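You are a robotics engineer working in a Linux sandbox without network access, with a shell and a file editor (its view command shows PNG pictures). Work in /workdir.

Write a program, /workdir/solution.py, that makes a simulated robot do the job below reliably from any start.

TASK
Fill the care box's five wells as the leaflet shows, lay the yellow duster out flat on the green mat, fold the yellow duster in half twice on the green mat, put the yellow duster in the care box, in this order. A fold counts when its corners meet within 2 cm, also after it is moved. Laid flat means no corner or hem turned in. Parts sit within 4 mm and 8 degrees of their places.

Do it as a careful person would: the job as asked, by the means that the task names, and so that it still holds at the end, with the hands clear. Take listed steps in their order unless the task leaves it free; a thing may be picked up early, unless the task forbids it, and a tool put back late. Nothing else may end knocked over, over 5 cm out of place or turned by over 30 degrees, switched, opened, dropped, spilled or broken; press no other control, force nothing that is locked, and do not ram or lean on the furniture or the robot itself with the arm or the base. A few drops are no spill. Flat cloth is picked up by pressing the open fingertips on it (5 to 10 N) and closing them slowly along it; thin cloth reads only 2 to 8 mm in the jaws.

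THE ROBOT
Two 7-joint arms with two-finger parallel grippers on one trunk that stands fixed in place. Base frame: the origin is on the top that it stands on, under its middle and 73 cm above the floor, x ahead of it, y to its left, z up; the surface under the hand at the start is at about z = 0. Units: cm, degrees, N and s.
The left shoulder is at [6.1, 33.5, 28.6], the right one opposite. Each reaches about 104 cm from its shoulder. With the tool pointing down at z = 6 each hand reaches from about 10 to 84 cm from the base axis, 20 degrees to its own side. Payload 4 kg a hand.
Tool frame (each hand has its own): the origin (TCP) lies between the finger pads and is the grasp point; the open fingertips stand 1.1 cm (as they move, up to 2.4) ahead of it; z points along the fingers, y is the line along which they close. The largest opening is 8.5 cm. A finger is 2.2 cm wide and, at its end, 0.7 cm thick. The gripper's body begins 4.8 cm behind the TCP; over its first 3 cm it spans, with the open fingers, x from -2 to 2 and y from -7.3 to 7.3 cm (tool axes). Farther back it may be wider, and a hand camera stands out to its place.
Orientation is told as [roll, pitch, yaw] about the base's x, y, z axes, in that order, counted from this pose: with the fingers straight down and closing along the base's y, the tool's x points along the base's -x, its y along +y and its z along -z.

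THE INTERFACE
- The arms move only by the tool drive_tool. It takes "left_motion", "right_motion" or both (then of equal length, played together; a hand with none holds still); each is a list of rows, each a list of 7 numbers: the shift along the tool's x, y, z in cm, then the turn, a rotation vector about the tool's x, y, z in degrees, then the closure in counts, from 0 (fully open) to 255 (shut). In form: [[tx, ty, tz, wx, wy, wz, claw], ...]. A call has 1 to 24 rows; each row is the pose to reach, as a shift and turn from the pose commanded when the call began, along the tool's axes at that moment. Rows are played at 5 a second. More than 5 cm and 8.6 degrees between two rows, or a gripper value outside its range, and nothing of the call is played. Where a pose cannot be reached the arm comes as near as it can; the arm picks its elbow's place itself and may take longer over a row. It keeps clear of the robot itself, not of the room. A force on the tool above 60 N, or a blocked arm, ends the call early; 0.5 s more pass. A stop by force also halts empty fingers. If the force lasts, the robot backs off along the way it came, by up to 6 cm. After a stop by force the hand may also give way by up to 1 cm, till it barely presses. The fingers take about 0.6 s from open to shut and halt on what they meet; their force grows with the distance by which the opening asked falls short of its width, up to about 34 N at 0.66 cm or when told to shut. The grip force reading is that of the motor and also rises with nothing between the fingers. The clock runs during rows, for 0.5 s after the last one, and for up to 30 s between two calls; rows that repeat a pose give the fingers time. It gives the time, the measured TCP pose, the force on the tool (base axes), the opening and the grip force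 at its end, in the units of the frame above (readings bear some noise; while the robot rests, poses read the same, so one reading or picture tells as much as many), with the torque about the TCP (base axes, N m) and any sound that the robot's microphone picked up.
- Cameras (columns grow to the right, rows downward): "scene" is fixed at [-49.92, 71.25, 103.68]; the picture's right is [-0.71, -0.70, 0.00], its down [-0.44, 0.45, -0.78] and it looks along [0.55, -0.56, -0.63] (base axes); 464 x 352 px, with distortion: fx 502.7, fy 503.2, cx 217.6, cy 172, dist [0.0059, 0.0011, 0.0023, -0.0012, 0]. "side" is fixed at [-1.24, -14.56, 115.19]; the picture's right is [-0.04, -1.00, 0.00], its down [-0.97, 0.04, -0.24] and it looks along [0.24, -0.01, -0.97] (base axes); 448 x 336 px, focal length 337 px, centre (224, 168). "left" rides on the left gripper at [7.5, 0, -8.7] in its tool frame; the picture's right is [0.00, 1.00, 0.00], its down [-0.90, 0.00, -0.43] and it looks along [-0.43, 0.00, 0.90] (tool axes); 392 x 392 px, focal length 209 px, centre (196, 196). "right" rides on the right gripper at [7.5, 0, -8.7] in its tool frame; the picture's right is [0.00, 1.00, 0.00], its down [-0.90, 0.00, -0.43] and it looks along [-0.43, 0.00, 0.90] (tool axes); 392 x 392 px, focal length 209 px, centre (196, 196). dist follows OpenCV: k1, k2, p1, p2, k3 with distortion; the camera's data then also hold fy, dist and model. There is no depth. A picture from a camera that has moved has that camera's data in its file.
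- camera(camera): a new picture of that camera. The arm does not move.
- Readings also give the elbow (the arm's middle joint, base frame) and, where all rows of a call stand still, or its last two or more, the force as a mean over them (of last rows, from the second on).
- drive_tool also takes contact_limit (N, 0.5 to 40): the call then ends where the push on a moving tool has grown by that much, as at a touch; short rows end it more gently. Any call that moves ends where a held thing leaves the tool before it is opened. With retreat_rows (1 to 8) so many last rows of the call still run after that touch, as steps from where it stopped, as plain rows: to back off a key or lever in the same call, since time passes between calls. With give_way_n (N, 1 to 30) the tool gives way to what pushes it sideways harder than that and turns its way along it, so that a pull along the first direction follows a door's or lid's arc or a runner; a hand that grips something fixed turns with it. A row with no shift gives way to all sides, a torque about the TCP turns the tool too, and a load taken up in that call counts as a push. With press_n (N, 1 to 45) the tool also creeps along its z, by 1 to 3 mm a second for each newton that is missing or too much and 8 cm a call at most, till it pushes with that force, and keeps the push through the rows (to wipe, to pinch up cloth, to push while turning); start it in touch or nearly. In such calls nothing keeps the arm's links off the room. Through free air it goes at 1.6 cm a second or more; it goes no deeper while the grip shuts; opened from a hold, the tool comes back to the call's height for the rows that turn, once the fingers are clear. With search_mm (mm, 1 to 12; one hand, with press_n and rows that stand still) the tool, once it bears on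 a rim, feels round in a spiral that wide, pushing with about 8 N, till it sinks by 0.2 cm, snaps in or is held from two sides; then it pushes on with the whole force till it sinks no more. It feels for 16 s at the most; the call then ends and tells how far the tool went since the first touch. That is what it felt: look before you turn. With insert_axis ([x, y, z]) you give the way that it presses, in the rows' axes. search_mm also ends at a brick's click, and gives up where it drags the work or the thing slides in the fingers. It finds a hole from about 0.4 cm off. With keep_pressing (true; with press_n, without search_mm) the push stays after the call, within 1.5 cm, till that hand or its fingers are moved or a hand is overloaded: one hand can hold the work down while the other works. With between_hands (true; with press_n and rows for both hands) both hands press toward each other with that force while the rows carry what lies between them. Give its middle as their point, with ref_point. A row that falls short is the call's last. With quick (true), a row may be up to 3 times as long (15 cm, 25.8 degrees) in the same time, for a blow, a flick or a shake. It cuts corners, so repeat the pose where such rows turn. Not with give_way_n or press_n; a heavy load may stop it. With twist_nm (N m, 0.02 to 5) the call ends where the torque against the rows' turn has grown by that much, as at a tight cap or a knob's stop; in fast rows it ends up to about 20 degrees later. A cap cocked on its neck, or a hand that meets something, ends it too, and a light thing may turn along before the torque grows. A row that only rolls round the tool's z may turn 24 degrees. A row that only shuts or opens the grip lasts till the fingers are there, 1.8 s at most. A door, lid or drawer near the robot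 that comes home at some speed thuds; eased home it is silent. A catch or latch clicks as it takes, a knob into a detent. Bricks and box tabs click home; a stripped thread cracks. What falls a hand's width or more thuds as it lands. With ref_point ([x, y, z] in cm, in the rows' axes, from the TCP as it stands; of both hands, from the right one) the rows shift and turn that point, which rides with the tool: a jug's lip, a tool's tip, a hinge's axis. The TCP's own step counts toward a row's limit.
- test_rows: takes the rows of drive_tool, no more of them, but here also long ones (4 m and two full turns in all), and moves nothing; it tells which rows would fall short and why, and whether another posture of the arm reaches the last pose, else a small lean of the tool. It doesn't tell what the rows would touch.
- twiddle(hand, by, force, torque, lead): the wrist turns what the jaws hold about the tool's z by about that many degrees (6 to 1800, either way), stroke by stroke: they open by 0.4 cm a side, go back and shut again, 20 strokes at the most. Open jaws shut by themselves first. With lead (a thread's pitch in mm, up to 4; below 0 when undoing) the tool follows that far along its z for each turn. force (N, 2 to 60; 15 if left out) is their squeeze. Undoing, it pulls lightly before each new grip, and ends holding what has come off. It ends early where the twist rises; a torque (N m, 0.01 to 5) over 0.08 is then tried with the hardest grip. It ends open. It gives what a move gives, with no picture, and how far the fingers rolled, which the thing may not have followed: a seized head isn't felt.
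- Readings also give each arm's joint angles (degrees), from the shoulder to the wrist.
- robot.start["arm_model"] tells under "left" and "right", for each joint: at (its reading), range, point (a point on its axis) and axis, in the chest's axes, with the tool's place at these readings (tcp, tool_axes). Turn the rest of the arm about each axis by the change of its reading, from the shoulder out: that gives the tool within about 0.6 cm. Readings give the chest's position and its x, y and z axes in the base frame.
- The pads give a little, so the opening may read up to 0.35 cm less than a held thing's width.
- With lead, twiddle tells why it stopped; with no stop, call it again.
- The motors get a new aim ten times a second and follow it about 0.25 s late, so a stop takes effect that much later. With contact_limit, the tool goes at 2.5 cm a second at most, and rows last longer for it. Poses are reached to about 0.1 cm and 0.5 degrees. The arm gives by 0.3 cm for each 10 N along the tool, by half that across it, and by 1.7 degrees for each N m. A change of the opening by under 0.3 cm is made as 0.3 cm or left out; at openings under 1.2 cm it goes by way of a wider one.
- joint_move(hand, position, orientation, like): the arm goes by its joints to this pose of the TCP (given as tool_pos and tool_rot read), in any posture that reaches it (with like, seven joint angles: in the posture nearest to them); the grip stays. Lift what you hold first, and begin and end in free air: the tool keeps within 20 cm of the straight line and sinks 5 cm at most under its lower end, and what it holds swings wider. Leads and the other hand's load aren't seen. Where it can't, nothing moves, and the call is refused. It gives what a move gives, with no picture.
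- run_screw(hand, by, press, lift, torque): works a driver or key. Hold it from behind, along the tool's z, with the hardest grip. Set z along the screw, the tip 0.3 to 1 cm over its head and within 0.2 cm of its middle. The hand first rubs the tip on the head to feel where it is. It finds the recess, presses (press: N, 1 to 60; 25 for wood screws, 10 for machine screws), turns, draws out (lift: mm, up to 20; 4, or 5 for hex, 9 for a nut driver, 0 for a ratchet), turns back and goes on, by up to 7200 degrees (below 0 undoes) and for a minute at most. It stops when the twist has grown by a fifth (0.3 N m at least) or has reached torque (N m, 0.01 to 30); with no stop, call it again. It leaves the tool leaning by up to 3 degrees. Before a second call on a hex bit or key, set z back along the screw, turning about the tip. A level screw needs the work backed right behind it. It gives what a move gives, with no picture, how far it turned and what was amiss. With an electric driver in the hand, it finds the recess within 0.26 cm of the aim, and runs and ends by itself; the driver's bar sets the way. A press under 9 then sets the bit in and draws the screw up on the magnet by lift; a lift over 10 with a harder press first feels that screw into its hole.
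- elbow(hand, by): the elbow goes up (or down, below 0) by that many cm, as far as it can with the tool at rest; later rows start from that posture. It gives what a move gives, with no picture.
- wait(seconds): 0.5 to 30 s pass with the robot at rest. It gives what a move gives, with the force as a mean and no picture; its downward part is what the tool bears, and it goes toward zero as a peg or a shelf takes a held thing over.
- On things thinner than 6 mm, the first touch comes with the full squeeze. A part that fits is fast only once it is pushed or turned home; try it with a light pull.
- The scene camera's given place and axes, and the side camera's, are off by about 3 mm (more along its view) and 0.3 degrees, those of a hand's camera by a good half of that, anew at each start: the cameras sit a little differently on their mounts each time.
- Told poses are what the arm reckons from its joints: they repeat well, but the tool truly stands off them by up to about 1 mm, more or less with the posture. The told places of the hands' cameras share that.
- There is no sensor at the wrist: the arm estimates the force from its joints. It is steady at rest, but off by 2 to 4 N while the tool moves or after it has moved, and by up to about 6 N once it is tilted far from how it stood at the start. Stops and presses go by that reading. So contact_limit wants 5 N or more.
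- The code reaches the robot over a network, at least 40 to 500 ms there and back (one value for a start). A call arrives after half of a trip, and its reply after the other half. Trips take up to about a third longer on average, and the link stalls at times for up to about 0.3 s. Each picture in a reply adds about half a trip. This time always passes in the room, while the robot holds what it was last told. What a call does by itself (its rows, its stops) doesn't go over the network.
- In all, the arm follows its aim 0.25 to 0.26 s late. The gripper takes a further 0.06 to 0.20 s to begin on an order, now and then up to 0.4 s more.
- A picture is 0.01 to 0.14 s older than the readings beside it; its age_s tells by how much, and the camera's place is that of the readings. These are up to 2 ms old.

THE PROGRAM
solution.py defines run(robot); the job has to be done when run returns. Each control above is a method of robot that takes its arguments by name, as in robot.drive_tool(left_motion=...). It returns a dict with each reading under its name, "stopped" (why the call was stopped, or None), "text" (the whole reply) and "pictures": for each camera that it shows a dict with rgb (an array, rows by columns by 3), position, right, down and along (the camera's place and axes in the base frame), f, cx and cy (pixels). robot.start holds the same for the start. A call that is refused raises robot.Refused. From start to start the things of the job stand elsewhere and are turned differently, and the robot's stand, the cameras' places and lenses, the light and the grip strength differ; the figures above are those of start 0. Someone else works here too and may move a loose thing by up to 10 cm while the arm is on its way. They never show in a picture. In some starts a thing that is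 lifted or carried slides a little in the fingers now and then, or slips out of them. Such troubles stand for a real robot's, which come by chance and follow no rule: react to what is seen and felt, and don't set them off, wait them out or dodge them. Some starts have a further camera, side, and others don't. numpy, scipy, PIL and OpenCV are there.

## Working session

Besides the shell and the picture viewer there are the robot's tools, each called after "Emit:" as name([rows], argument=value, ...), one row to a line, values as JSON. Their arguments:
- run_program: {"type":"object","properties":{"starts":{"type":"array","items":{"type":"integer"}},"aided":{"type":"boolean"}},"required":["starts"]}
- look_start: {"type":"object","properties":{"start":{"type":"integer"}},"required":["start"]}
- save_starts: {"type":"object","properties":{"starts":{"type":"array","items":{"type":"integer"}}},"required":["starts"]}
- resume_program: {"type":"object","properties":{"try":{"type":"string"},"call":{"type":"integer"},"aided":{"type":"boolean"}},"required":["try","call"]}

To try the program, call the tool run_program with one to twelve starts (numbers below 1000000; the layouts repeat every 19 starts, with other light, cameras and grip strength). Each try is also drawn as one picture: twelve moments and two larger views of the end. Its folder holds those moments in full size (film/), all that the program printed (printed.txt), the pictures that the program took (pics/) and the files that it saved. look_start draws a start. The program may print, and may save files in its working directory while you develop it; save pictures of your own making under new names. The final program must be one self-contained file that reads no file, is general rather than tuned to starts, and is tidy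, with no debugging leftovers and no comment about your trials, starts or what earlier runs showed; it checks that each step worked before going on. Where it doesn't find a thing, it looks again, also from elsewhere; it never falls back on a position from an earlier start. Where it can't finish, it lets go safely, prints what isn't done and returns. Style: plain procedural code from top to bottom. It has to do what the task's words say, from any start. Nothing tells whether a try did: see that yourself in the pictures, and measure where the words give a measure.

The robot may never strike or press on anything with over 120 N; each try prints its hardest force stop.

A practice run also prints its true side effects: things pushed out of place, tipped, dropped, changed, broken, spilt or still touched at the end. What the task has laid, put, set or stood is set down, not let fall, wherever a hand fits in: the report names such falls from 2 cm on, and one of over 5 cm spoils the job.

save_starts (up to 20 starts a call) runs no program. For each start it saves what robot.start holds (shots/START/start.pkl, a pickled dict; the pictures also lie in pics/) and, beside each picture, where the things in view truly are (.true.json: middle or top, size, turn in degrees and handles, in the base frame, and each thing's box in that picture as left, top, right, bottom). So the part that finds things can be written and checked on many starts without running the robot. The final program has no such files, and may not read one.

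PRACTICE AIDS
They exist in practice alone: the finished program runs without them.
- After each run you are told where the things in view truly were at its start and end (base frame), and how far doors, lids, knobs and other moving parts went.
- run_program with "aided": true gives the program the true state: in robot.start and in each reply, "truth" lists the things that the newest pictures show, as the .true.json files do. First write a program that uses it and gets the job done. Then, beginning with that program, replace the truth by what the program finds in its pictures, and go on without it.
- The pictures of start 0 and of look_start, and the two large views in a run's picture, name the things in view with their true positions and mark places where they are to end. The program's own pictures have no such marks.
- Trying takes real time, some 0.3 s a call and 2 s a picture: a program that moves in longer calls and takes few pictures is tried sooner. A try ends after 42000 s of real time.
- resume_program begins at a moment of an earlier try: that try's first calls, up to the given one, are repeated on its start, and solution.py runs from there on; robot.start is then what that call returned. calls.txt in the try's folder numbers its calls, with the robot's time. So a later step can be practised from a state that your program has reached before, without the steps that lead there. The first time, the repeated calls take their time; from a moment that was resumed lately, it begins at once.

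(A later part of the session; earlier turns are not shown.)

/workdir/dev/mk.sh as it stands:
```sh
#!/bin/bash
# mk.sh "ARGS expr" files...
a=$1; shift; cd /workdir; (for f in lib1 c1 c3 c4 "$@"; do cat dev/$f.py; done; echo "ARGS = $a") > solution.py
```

View /workdir/v/a.png

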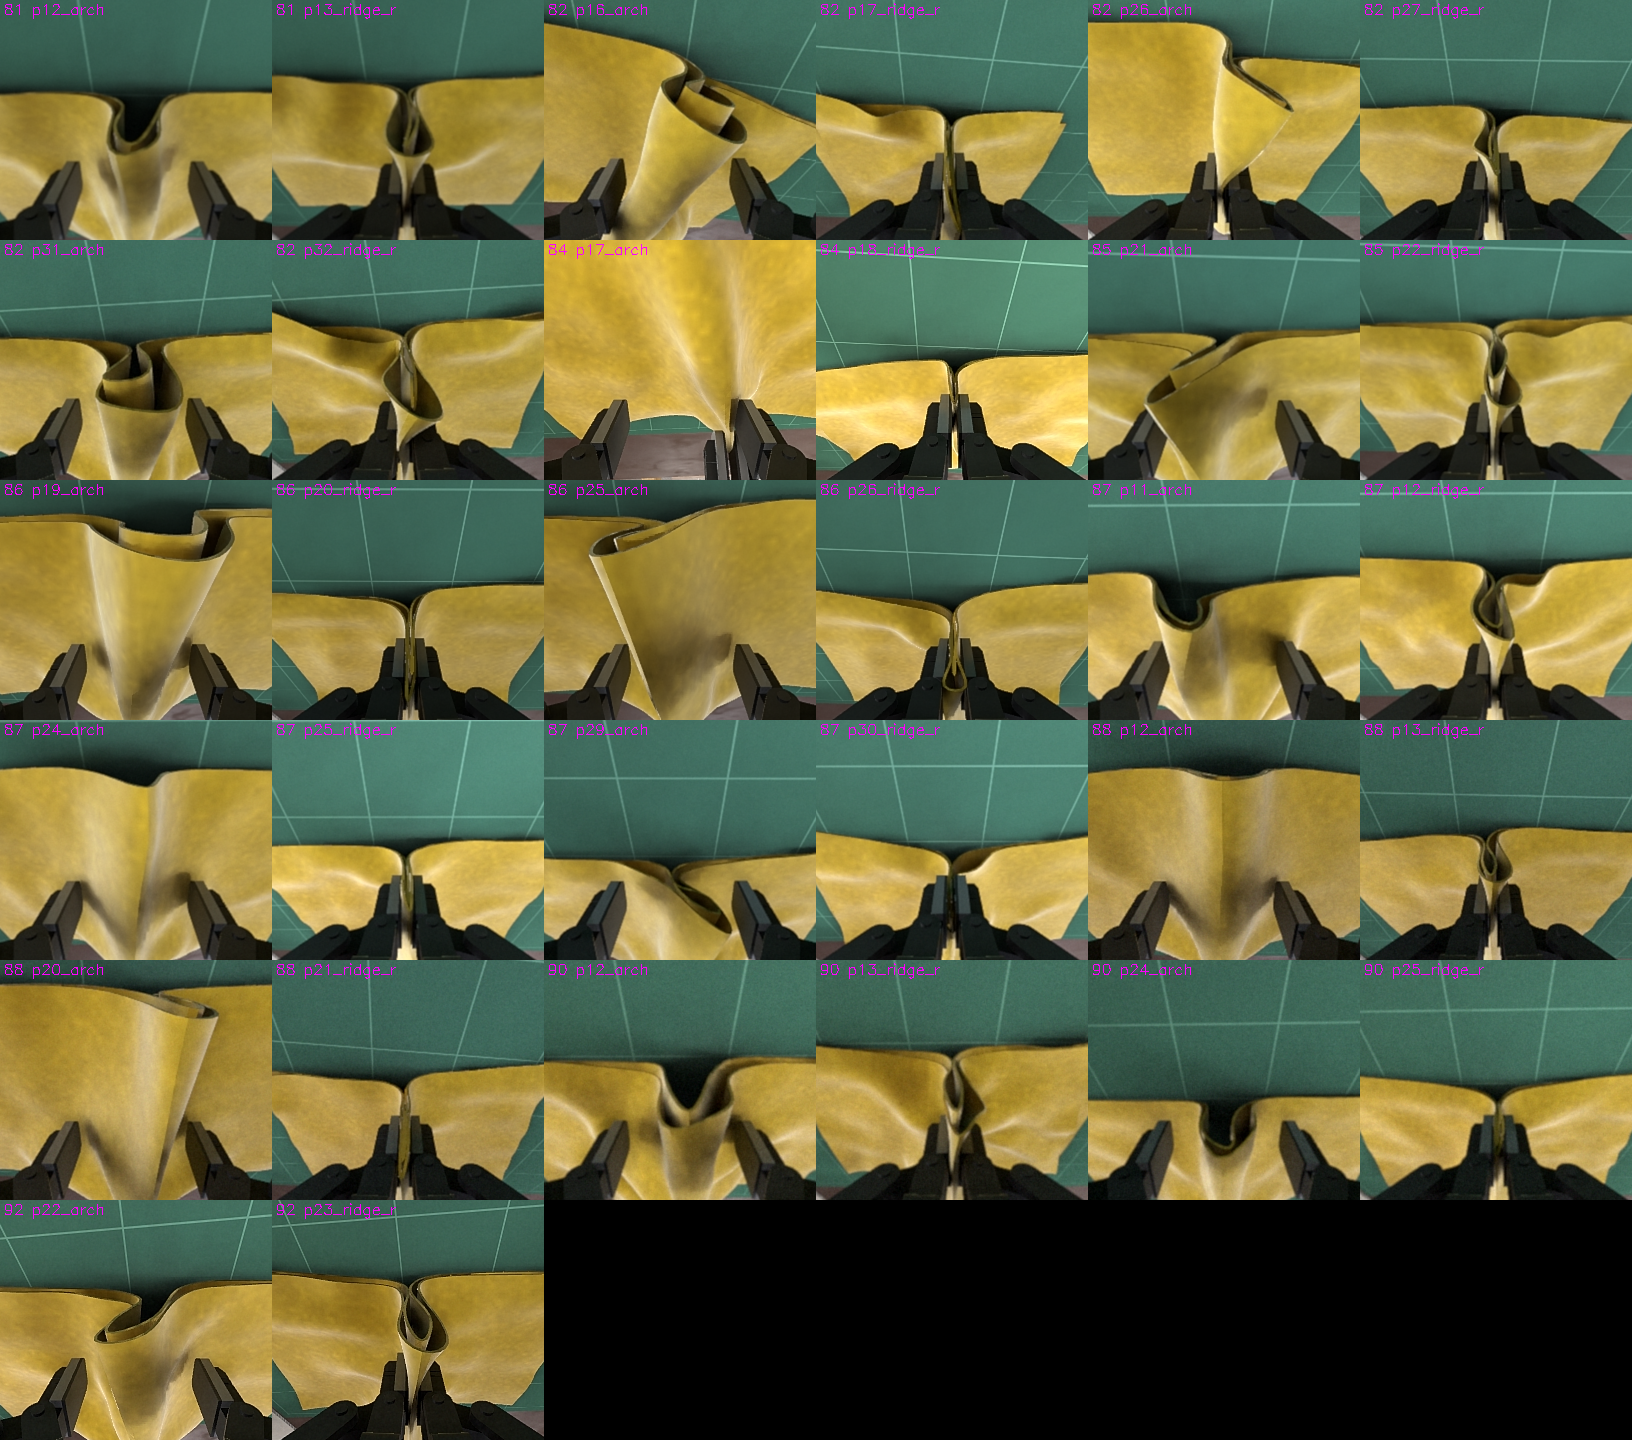

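```bash
cd /workdir; ls; ls s dev bak; cat mk.sh; wc -l s/*.py
```

```text
__pycache__
bak
dev
mk.sh
mk4.sh
mk6.sh
pics
runs
s
s_old
shots
solution.py
start0
v
bak:
s_044
s_045
s_045b
s_046
s_047

dev:
c1.py
c2.py
c3.py
c4.py
c5.py
cloth_032.py
cloth_v1.py
cloth_v2.py
cloth_v3.py
crop.py
data.py
e1.py
e10.py
e11.py
e12.py
e13.py
e14.py
e15.py
e2.py
e3.py
e4.py
e5.py
e6.py
e7.py
e8.py
e9.py
fv.py
kin.py
ld.py
lib0.py
lib1.py
lint.py
mk.sh
mock.py
mock2.py
mock3.py
mock4.py
mock5.py
mock6.py
mock7.py
mock8.py
mock9.py
mont.py
old_hem.py
pm.py
sol_032.py
stats.pkl
stats.py
stats2.py
t1.py
t10.py
t11.py
t12.py
t13.py
t14.py
t15.py
t16.py
t17.py
t18.py
t19.py
t2.py
t20.py
t21.py
t22.py
t23.py
t24.py
t25.py
t26.py
t27.py
t3.py
t30.py
t31.py
t32.py
t33.py
t34.py
t35.py
t36.py
t37.py
t38.py
t39.py
t4.py
t40.py
t41.py
t42.py
t5.py
t6.py
t7.py
t8.py
t9.py

s:
cloth.py
debug.py
fold.py
main.py
models.py
motion.py
parts.py
places.py
vision.py
x1.py
x10.py
x11.py
x2.py
x3.py
x4.py
x5.py
x6.py
x7.py
x8.py
x9.py
#!/bin/bash
cd /workdir; (cat s/motion.py s/debug.py; for f in "$@"; do cat s/$f.py; done) > solution.py
python3 dev/lint.py solution.py
   565 s/cloth.py
    33 s/debug.py
   133 s/fold.py
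    28 s/main.py
   177 s/models.py
   311 s/motion.py
   499 s/parts.py
   109 s/places.py
    90 s/vision.py
    88 s/x1.py
    54 s/x10.py
   120 s/x11.py
     7 s/x2.py
     9 s/x3.py
    71 s/x4.py
    56 s/x5.py
    41 s/x6.py
    12 s/x7.py
    30 s/x8.py
    19 s/x9.py
  2452 total
```

```bash
cd /workdir; cat s/fold.py s/main.py
```

```text
# ---------------------------------------------------------------- folding and stowing the duster

def lay_crease(plan, trail):
    """Lifts the pinched duster, so that its halves hang together, and lays it down with that crease leading."""
    du('ridge')  #D
    swing(plan['grips'], plan['lift'], step=3.2, hold=1)
    du('hang')  #D
    lay(plan['grips'], plan['lay'], plan.get('slant', 0))
    du('laid')  #D
    S.update(held=[measured(hand)[0] for hand in HANDS], trail=trail)


def fold_once(outline):
    """Folds the flat duster across. The middle of each side is measured from the hem that was not pinched."""
    far_left, near_left, near_right, far_right = corners(outline)
    sense = -np.sign(way(S['trail'])[0])
    left, right = ((far + near) / 2 + unit(far - near) * (sense * max(0, SIDE - dist(far, near)) / 2 - 0.25)
                   for far, near in ((far_left, near_left), (far_right, near_right)))
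    inward, closing = 2 * unit(right - left), heading(left - right) - 90
    spots = {'left': (on_cloth(left + inward), closing, 5), 'right': (on_cloth(right - inward), closing, 5)}
    reach = max(11, NEAREST + 34 - S['mat'][0][0])
    plan = first_reached((plan for end in (on_mat(reach, -3), on_mat(reach - 0.7, -1.5), on_mat(reach, 1)) for margin in (6, 9)
                          for plan in lay_plans(spots, lay_way(end, 0, 14.6, 28), wrap(-closing), 0.2, margin)), 4.6)
    if plan and take_cloth(plan['poses'], (left + right) / 2, 4.6, 10):
        lay_crease(plan, 180)
        release(HANDS, 5)
    return look_at_duster(on_mat(reach - 6.4, -2), 38, tag='fold1')


def crease_plan(left, right, yaw):
    """The plan by which two hands that face each other fold the strip."""
    middle, places = at(left + right, 0) / 2, lay_way(on_mat(4.6, -1), -90, 12.8, 21)
    return dict(cost=0, slant=42, grips={'left': (at(left - middle, 0), yaw), 'right': (at(right - middle, 0), yaw + 180)},
                lift=[(place, spin, 0.4) for place, spin, _ in lift_keys(middle, places[0], -yaw)],
                lay=[(at(place, max(place[2], 2.4)), -yaw, 0.4) for place in places[1:]])


def take_arch():
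    """Shuts the right hand on both layers of the arch; from one side, if its crown props the jaws. Returns whether it has them."""
    p, R = S['aim']['right']
    for aside in (0, 1.5, -1.5):
        play({'right': [(p + f * aside * R[:, 1], R, c)
                        for f, c in zip((0, 0.5, 1, 1, 1), (claw(4), claw(2.5), claw(1.3), SHUT, SHUT))]})
        log('GAPS', [reading(h, 'finger_gap') for h in HANDS]); picture('right', 'ridge_r')  #D
        if reading('right', 'finger_gap') < 0.75:
            return reading('right', 'finger_gap') > TWO_LAYERS
        play({'right': [(p, R, claw(4))] * 3})
    return False


def fold_again(outline):
    """Folds the strip in half.

    The left hand pinches the crease and draws it up and back. That raises both layers of the open side in an arch
    between the open fingers of the right hand, which takes it by its faces.
    """
    far_left, near_left, near_right, far_right = corners(outline)
    far, near = (far_left + far_right) / 2, (near_left + near_right) / 2
    yaw = heading(far - near)
    back, aside = way(yaw), 0.4 * way(yaw + 90)
    left, right, axes = at(far - V['inset'] * back + aside, 0.5), at(near + 1.8 * back + aside, 1.2), downward(yaw + 180, -20)
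    poses = {'left': at_tips(left, downward(yaw, V['tilt'])), 'right': at_tips(right, axes)}
    plan = dict(crease_plan(left, right, yaw), poses=poses)
    if reach_down(plan, 4.4) or repose('right', (poses['right'][0] + [-4, -20, 20], axes)) and reach_down(plan, 4.4):
        move({'right': [(*poses['right'], claw(6.5))]}, hold=1)
        picture('left', 'down_l')  #D
        if take_cloth({'left': poses['left']}, far if V['inset'] > 1.2 else near, 4.4, 6, TWO_LAYERS):
            picture('left', 'ridge_l'); picture('right', 'down_r')  #D
            p, R = measured('left')
            left, right = p + TIP * R[:, 2], right + 2.7 * back
            move({'left': [at_tips(at(left + draw * back, 5), downward(yaw, -17)) for draw in (0, 2.2)],
                  'right': [at_tips(right + draw * back, axes) for draw in (-2, 0)]}, step=1.5, hold=1)
            du('arch'); picture('right', 'arch')  #D
            if take_arch() and holds_cloth(HANDS):
                lay_crease(crease_plan(left + 2.2 * back, right, yaw), 90)
                log('GAPS', [reading(h, 'finger_gap') for h in HANDS]); picture('right', 'laid_r')  #D
        release(HANDS, 4)
    return look_at_duster(on_mat(4.6, 4, 0.7), 30, 'right', tag='fold2')


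def is_folded(outline, depth, width, allowance):
    """Whether an outline is that of layers that lie on each other."""
    sides, cuts = measures(outline)
    return np.abs(sides - [width, depth, width, depth] - 0.5).max() < 0.9 + allowance and cuts.max() < 1.05 + allowance


def trail(outline, places, tag):
    """Takes the packet by the middle of its second crease and trails it through places, which also squares its layers."""
    _, _, near_right, far_right = corners(outline)
    yaw = heading(far_right - near_right)
    place = on_cloth((far_right + near_right) / 2 + 0.85 * way(yaw + 90), 3)
    plan = dict(cost=0, poses={'right': leaning('right', place, yaw, 7 * way(yaw - 90))}, grips={'right': (ORIGIN, yaw)},
                lift=[(at(place, 6), 0, 0)], lay=[(p, S['box'][1] - yaw, 0) for p in places])
    if reach_down(plan, 3.1):
        pinch(['right'], 3.1, 8, {'right': way(yaw + 90)})
        du('taken'); picture('right', 'ridge_s')  #D
        if reading('right', 'finger_gap') > TWO_LAYERS:
            swing(plan['grips'], plan['lift'] + plan['lay'], step=2.5)
            du('carried'); picture('right', 'carried')  #D
        release(['right'], 5)
    return look_at_duster(at(places[-1] + 6 * way(90), floor_under(places[-1][None])[0] + 0.55), 32, 'right', tag=tag)


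def lies_in_box(outline):
    local = (outline - in_box([3.1, 0, 0])) @ turn(UP, S['box'][1])
    return (np.abs(local[:, :2]) < [10.3, 11.9]).all()


def put_duster_away():
    """Spreads, folds and stows the duster. Where a step goes wrong it begins again with the spreading."""
    shape = look_at_duster(on_mat(-8, 33), 46, tag='heap')
    S.update(held=[], trail=90)
    for allowance in (0, 0.1, 0.2, 0.3, 0.4, 0.5):
        S['done'] = 1
        outline = spread(shape)
        log('RESULT flat')  #D
        S['done'] = 2
        shape = fold_once(outline)
        pairs('fold1')  #D
        if not is_folded(shape['outline'], SIDE / 2, SIDE, allowance):
            continue
        shape = fold_again(shape['outline'])
        pairs('fold2')  #D
        for _ in range(3):
            if is_folded(shape['outline'], SIDE / 2, SIDE / 2, allowance + 0.1) and lies_on_mat(shape['outline']):
                S['done'] = 3
                shape = trail(shape['outline'], [in_box([3.1, y, z]) for y, z in ((10, 8), (0, 7), (-4, 4), (-6, 2.4))], 'stow')
                pairs('stow')  #D
                if is_folded(shape['outline'], SIDE / 2, SIDE / 2, allowance) and lies_in_box(shape['outline']):
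                    return
    raise Failed('the duster does not stay folded')




# ---------------------------------------------------------------- the job

STEPS = ('fill the wells', 'lay the duster out flat', 'fold it twice', 'put it in the box')


def let_go_safely():
    """Lowers whatever a hand still holds till it rests, opens the hand and lifts it clear."""
    for hand in HANDS:
        p, R = S['aim'][hand] = measured(hand)
        gap = reading(hand, 'finger_gap')
        if S['claw'][hand] == SHUT and gap > THIN:
            move({hand: [(at(p, TIP + 1), R)]}, step=0.5, contact_limit=6)
            let_go(hand, min(gap + 2, 8.5))
        move({hand: [raised(S['aim'][hand], 20)]})


def run(robot):
    begin(robot)
    try:
        fill_wells()
        put_duster_away()
        log('DONE')  #D
    except (Failed, robot.Refused) as trouble:
        log('FAILED', trouble)  #D
        print(f"Not done: {', '.join(STEPS[S['done']:])} ({trouble}).")
        let_go_safely()
```

```bash
cd /workdir; cat s/motion.py s/debug.py
```

```text
"""Fills the care box's wells, spreads the duster, folds it twice and puts it in the box."""
import cv2
import numpy as np
from scipy import ndimage, spatial
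from scipy.spatial.transform import Rotation as Rot

UP = np.array([0.0, 0.0, 1.0])
HANDS = ('left', 'right')
SHOULDER = {'left': np.array([6.0, 33.0, 28.6]), 'right': np.array([6.0, -33.0, 28.6])}
UPPER_ARM, FOREARM, WRIST = 42.1, 31.4, 30.95
TIP = 2.35                                  # fingertips ahead of the TCP, jaws half shut or less
EYE = np.array([7.5, 0.0, -8.7])            # hand camera in the tool frame
ZERO_POSE = np.diag([-1.0, 1.0, -1.0])
SHUT = 255

S = {}                                      # robot, newest readings, commanded poses, things found


class Failed(Exception):
    """A step could not be done."""


# ---------------------------------------------------------------- geometry

def unit(v):
    return np.asarray(v, float) / np.linalg.norm(v)


def wrap(angle):
    return (angle + 180) % 360 - 180


def heading(v):
    return float(np.degrees(np.arctan2(v[1], v[0])))


def way(angle):
    return np.array([np.cos(np.radians(angle)), np.sin(np.radians(angle)), 0.0])


def at(p, z):
    return np.array([p[0], p[1], z], float)


def dist(a, b):
    return float(np.hypot(a[0] - b[0], a[1] - b[1]))


def turn(axis, angle):
    return Rot.from_rotvec(unit(axis) * angle, degrees=True).as_matrix()


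def downward(yaw, tilt=0):
    """Tool axes with the camera on the side yaw, the fingers tilted toward that side about their closing line."""
    c, s = np.cos(np.radians(tilt)), np.sin(np.radians(tilt))
    return np.stack([c * way(yaw) + s * UP, way(yaw - 90), s * way(yaw) - c * UP], axis=1)


def lean_and_yaw(R):
    axis = np.cross(-UP, R[:, 2])
    size = np.linalg.norm(axis)
    lean = axis / size * np.arctan2(size, -R[2, 2]) if size > 1e-9 else axis
    return lean, heading(Rot.from_rotvec(-lean).apply(R[:, 0]))


def ring(centre, radius, z, count=16):
    a = np.linspace(0, 2 * np.pi, count, endpoint=False)
    return np.stack([centre[0] + radius * np.cos(a), centre[1] + radius * np.sin(a), np.full(count, float(z))], axis=1)


def frame(centre, yaw, length, width, z, step=1.0):
    """Points along the sides of a level rectangle, counterclockwise."""
    corners = [at(centre, z) + u * length / 2 * way(yaw) + v * width / 2 * way(yaw + 90)
               for u, v in ((1, 1), (-1, 1), (-1, -1), (1, -1), (1, 1))]
    return np.vstack([np.linspace(a, b, int(np.ceil(dist(a, b) / step)), endpoint=False)
                      for a, b in zip(corners, corners[1:])])


# ---------------------------------------------------------------- the arms

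def posture(hand, p, R):
    """Elbow-up joint angles for a pose, and the distance from shoulder to wrist."""
    w = p - WRIST * R[:, 2] - SHOULDER[hand]
    span = np.linalg.norm(w)
    a, b, d = UPPER_ARM, FOREARM, np.clip(span, 12, UPPER_ARM + FOREARM - 0.01)
    q1 = np.arctan2(w[1], w[0])
    q2 = np.arccos(w[2] / span) - np.arccos((a * a + d * d - b * b) / (2 * a * d))
    q4 = np.pi - np.arccos((a * a + b * b - d * d) / (2 * a * b))
    M = (turn(UP, np.degrees(q1)) @ turn([0, 1, 0], np.degrees(q2 + q4))).T @ R * [-1, -1, 1]
    q5, q6, q7 = np.arctan2(M[1, 2], M[0, 2]), np.arccos(np.clip(M[2, 2], -1, 1)), np.arctan2(M[2, 1], -M[2, 0])
    s = 1 if hand == 'left' else -1
    return np.degrees([-s * q1, q2, 0, q4, s * q5, q6, s * q7]), span


def slack(hand, p, R):
    """How far inside its comfortable range the arm is at a pose, in cm; below 0 when outside."""
    q, span = posture(hand, p, R)
    return min(span - 27.5, 70.5 - span, (105 - q[5]) / 3, (166 - abs(q[6])) / 8, (150 - abs(q[4])) / 8)


def reading(hand, name):
    return S['last'][hand + '_' + name]


def measured(hand):
    R = Rot.from_euler('xyz', reading(hand, 'tool_rot'), degrees=True).as_matrix() @ ZERO_POSE
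    return np.array(reading(hand, 'tool_pos'), float), R


def claw(gap):
    return float(np.interp(gap, [0, 4.17, 5.24, 8.52], [229, 126.5, 100, 0]))


def begin(robot):
    S.update(robot=robot, last=robot.start, parts={}, seated=set(), done=0)
    if 'clock' not in robot.start: S['last'] = robot.wait(seconds=0.5)  #D
    S['aim'] = {hand: measured(hand) for hand in HANDS}
    S['claw'] = {hand: claw(reading(hand, 'finger_gap')) for hand in HANDS}


def rows_for(hand, path):
    """Rows for poses, counted from the commanded one; a turn past half a circle goes on the same way round."""
    (p0, R0), rows, spin = S['aim'][hand], [], np.zeros(3)
    for p, R, closure in path:
        short = Rot.from_matrix(R0.T @ R).as_rotvec(degrees=True)
        spin = min(short, short - 360 * short / max(np.linalg.norm(short), 1e-9), key=lambda v: np.linalg.norm(v - spin))
        rows.append([float(value) for value in (*R0.T @ (p - p0), *spin, closure)])
    return rows


def play(paths, **options):
    """Plays rows, given for each hand as (position, axes, closure). Returns whether all were reached.

    Rows count from the commanded pose. The note of that is set right whenever a hand has come to rest.
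    """
    count = max(len(path) for path in paths.values())
    for k in range(0, count, 24):
        part = {hand: (path + path[-1:] * (count - len(path)))[k:k + 24] for hand, path in paths.items()}
        reply = S['last'] = S['robot'].drive_tool(**{h + '_motion': rows_for(h, part[h]) for h in part}, **options)
        S['calls'] += 1  #D
        short = bool(reply['stopped']) or 'short' in reply['text']
        if short: log('SHORT', *[measured(h)[0] for h in part], ' '.join(l[:130] for l in said(reply) if 'allow a turn' not in l))  #D
        for hand, path in part.items():
            p, R, S['claw'][hand] = path[-1]
            here, axes = measured(hand)
            resting = len(path) > 1 and np.allclose(path[-2][0], p) and np.allclose(path[-2][1], R)
            if not short and 'press_n' not in options and np.linalg.norm(here - p) > 0.6: log('LAG', hand, p, here - p)  #D
            if 'press_n' in options and not reply['stopped']:
                p, R = here + 0.03 * options['press_n'] * axes[:, 2], axes
            elif short or resting:
                p, R = here, axes
            S['aim'][hand] = (p, R)
        if short:
            return False
    return True


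def move(ways, step=4.5, hold=0, **options):
    """Moves the hands together through waypoints (position, axes[, closure])."""
    count = max(len(w) for w in ways.values())
    points = {hand: [(*S['aim'][hand], S['claw'][hand])] for hand in ways}
    for hand, w in ways.items():
        for goal in w + w[-1:] * (count - len(w)):
            points[hand].append((goal[0], goal[1], goal[2] if len(goal) > 2 else points[hand][-1][2]))
    spins = {h: [Rot.from_matrix(a[1].T @ b[1]).as_rotvec() for a, b in zip(P, P[1:])] for h, P in points.items()}
    costs = [max(max(np.linalg.norm(P[i + 1][0] - P[i][0]) / step, np.degrees(np.linalg.norm(spins[h][i])) / 8, 1e-3)
                 for h, P in points.items()) for i in range(count)]
    ends = np.concatenate([[0], np.cumsum(costs)])
    paths = {hand: [] for hand in ways}
    for t in np.linspace(0, ends[-1], int(np.ceil(ends[-1])) + 1)[1:]:
        i = min(np.searchsorted(ends, t) - 1, count - 1)
        f = (t - ends[i]) / costs[i]
        for hand, P in points.items():
            R = P[i][1] @ Rot.from_rotvec(spins[hand][i] * f).as_matrix()
            paths[hand].append((P[i][0] + f * (P[i + 1][0] - P[i][0]), R, P[i + 1][2]))
    return play({hand: path + path[-1:] * hold for hand, path in paths.items()}, **options)


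def stay(hands, closures, rises=None, **options):
    """Works the jaws on the spot, or straight above it."""
    rises = [0] * len(closures) if rises is None else rises
    return play({h: [(S['aim'][h][0] + z * UP, S['aim'][h][1], c) for c, z in zip(closures, rises)] for h in hands},
                **options)


def settle(hand, pose, step=2.5):
    """Brings a hand to rest at a pose, as exactly as its readings tell."""
    for _ in range(3):
        move({hand: [pose]}, step=step, hold=2)
        if np.linalg.norm(S['aim'][hand][0] - pose[0]) < 0.06:
            break


def reachable(ways):
    """Whether the hands can go together through their poses."""
    S['calls'] += 1  #D
    try:
        text = S['robot'].test_rows(**{hand + '_motion': rows_for(hand, [(*pose[:2], 0) for pose in poses])
                                       for hand, poses in ways.items()})['text']
    except S['robot'].Refused as e:
        log('TEST REFUSED', e)  #D
        return False
    if 'short' in text: log('TEST', text[:200])  #D
    return 'short' not in text


def route(hand, start, goal, bow=0, count=8):
    """Waypoints on which the wrist swings round the shoulder and the last joint keeps off its stop, bowed sideways."""
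    ends = []
    for p, R in (start, goal):
        w = p - WRIST * R[:, 2] - SHOULDER[hand]
        lean, yaw = lean_and_yaw(R)
        ends.append([np.hypot(w[0], w[1]), heading(w), p[2], wrap(yaw - heading(w)), *turn(UP, -heading(w)) @ lean])
    poses = []
    for k, (radius, bearing, z, yaw, *lean) in enumerate(np.linspace(*ends, count + 1)[1:], 1):
        R = turn(UP, bearing) @ Rot.from_rotvec(lean).as_matrix() @ downward(yaw)
        aside = bow * np.sin(np.pi * k / count) * way(heading(goal[0] - start[0]) + 90)
        poses.append((at(SHOULDER[hand] + radius * way(bearing) + WRIST * R[:, 2] + aside, z), R))
    return poses


def raised(pose, z):
    return at(pose[0], max(pose[0][2], z)), pose[1]


def repose(hand, pose):
    """Goes to a pose by the joints, ending elbow-up. Returns whether the arm did."""
    p, R = pose
    angles = Rot.from_matrix(R @ ZERO_POSE).as_euler('xyz', degrees=True)
    try:
        S['last'] = S['robot'].joint_move(hand=hand, position=p.tolist(), orientation=angles.tolist(),
                                          like=posture(hand, p, R)[0].tolist())
    except S['robot'].Refused as e:
        log('REFUSED', hand, p, e)  #D
        return False
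    S['calls'] += 1  #D
    S['last'] = S['robot'].wait(seconds=0.5)
    S['calls'] += 1  #D
    S['aim'][hand] = measured(hand)
    return np.linalg.norm(S['aim'][hand][0] - p) < 1.5


def askew(hand):
    """How far the joints have wandered from the elbow-up posture, in degrees."""
    return np.abs(posture(hand, *measured(hand))[0] - reading(hand, 'joint angles')).max()


def straighten(hand):
    """Brings an arm whose hand is in free air back to the elbow-up posture, if it has wandered far from it."""
    if askew(hand) > 60:
        show(hand, 'ASKEW')  #D
        side = SHOULDER[hand] * [0, 1, 0] / 33
        places = [np.array([x, 0, z]) + y * side for x, y, z in ((42, 42, 34), (26, 68, 34), (50, 24, 36))]
        any(repose(hand, pose) for pose in [S['aim'][hand]] + [(p, downward(heading(p - SHOULDER[hand]))) for p in places])


def ways_to(hand, goal, height=16, count=8):
    """Lists of waypoints to a pose, clear of the leaflet and no lower than height on the way."""
    start = raised(S['aim'][hand], height)
    for bow in (0, 12, -12, 24, -24):
        path = route(hand, start, raised(goal, height), bow, count)
        if all(clearance(*pose, 8.5, leaflet()) > 0.5 for pose in path):
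            yield [start] + path + [goal]


def free_way(hand, goal, height=16):
    """The first way to a pose that the arm can follow, or None."""
    return next((path for path in ways_to(hand, goal, height) if reachable({hand: path})), None)


def travel(hand, goal, height=16):
    """Takes an empty hand to a pose, opening it on the way. Returns whether it got there."""
    path = free_way(hand, goal, height)
    if path and move({hand: path[:1] + [(*pose, 0) for pose in path[1:]]}):
        return True
    move({hand: [raised(S['aim'][hand], 26)]})
    stay([hand], [0])
    return repose(hand, raised(goal, 26)) and move({hand: [goal]})


def park(hand):
    """Takes a hand out of the other one's way."""
    p, yaw = ([36, 52, 30], 25) if hand == 'left' else ([24, -70, 32], -60)
    pose = np.array(p, float), downward(yaw)
    if np.linalg.norm(S['aim'][hand][0] - p) > 3:
        travel(hand, pose)
    straighten(hand)


def other(hand):
    return HANDS[hand == 'left']


def eye_pose(hand, eye, yaw, tilt=0):
    """The pose that puts a hand's camera at eye, or as near below it as the arm reaches."""
    for drop in range(0, 30, 2):
        for more in (0, 6, 12, 18, 24):
            R = downward(yaw, tilt + more)
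            z = eye[2] - drop
            p = at(eye, z) - way(yaw) * z * np.tan(np.radians(more)) - R @ EYE
            if slack(hand, p, R) >= 0:
                return p, R
    return None


def picture(hand, tag=None):
    reply = S['robot'].camera(camera=hand)
    keep(reply, hand, tag)  #D
    return study(reply['pictures'][hand], measured(hand), reading(hand, 'finger_gap'))


import pickle, time
np.set_printoptions(precision=2, suppress=True, linewidth=200)
LIMIT = 5200; T0 = time.time(); S.update(calls=0, n=0, truth={})
def log(*a):
    with open('log.txt', 'a') as f:
        print('[%5.1f|%4.0f|%d]' % (S['last']['clock'], time.time() - T0, S['calls']), *a, file=f)
def said(r):
    return [l for l in r['text'].split('\n') if not l.startswith(('left_', 'right_', 'chest', 'clock', 'truth'))]
def keep(r, cam, tag):
    S['calls'] += 1; S['n'] += 1
    for t in r.get('truth') or []: S['truth'][t['name'] + (' top' if 'top' in t else '')] = t
    pickle.dump({'pic': r['pictures'][cam], 'truth': r.get('truth'), 'read': {k: v for k, v in S['last'].items() if k not in ('pictures', 'truth', 'text')}}, open('p%02d_%s.pkl' % (S['n'], tag or cam), 'wb'))
def show(h, tag=''):
    r = S['last']
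    log(tag, h, r[h + '_tool_pos'], 'F', r[h + '_wrist_force'], 'gap', r[h + '_finger_gap'], 'gf', r[h + '_grip_force'], 'q', np.round(r[h + '_joint angles']).astype(int))
def shows(hands, tag=''):
    for h in hands: show(h, tag)
def true(name):
    for t in S['last'].get('truth') or []: S['truth'][t['name'] + (' top' if 'top' in t else '')] = t
    return S['truth'].get(name)
def du(tag=''):
    t = true('yellow duster')
    if t: log(tag, 'duster', t['own_corners'], t['top_z'], t['lies_open'])
NAMES = {'jar': 'beeswax jar', 'bottle': 'oak oil bottle', 'green pot': 'green touch-up pot', 'blue pot': 'blue touch-up pot', 'cork': 'cork block'}
def told(name):
    t = true(NAMES[name])
    log('found', name, S['parts'][name], t and (t['centre'], t['yaw'], t['tilt']), np.round(S['fit'][:2], 2))


def pairs(tag):
    t = true('yellow duster')
    if t:
        C = np.array(t['own_corners']); log('RESULT', tag, sorted(round(float(np.linalg.norm(C[i] - C[j])), 1) for i in range(4) for j in range(i)))
```

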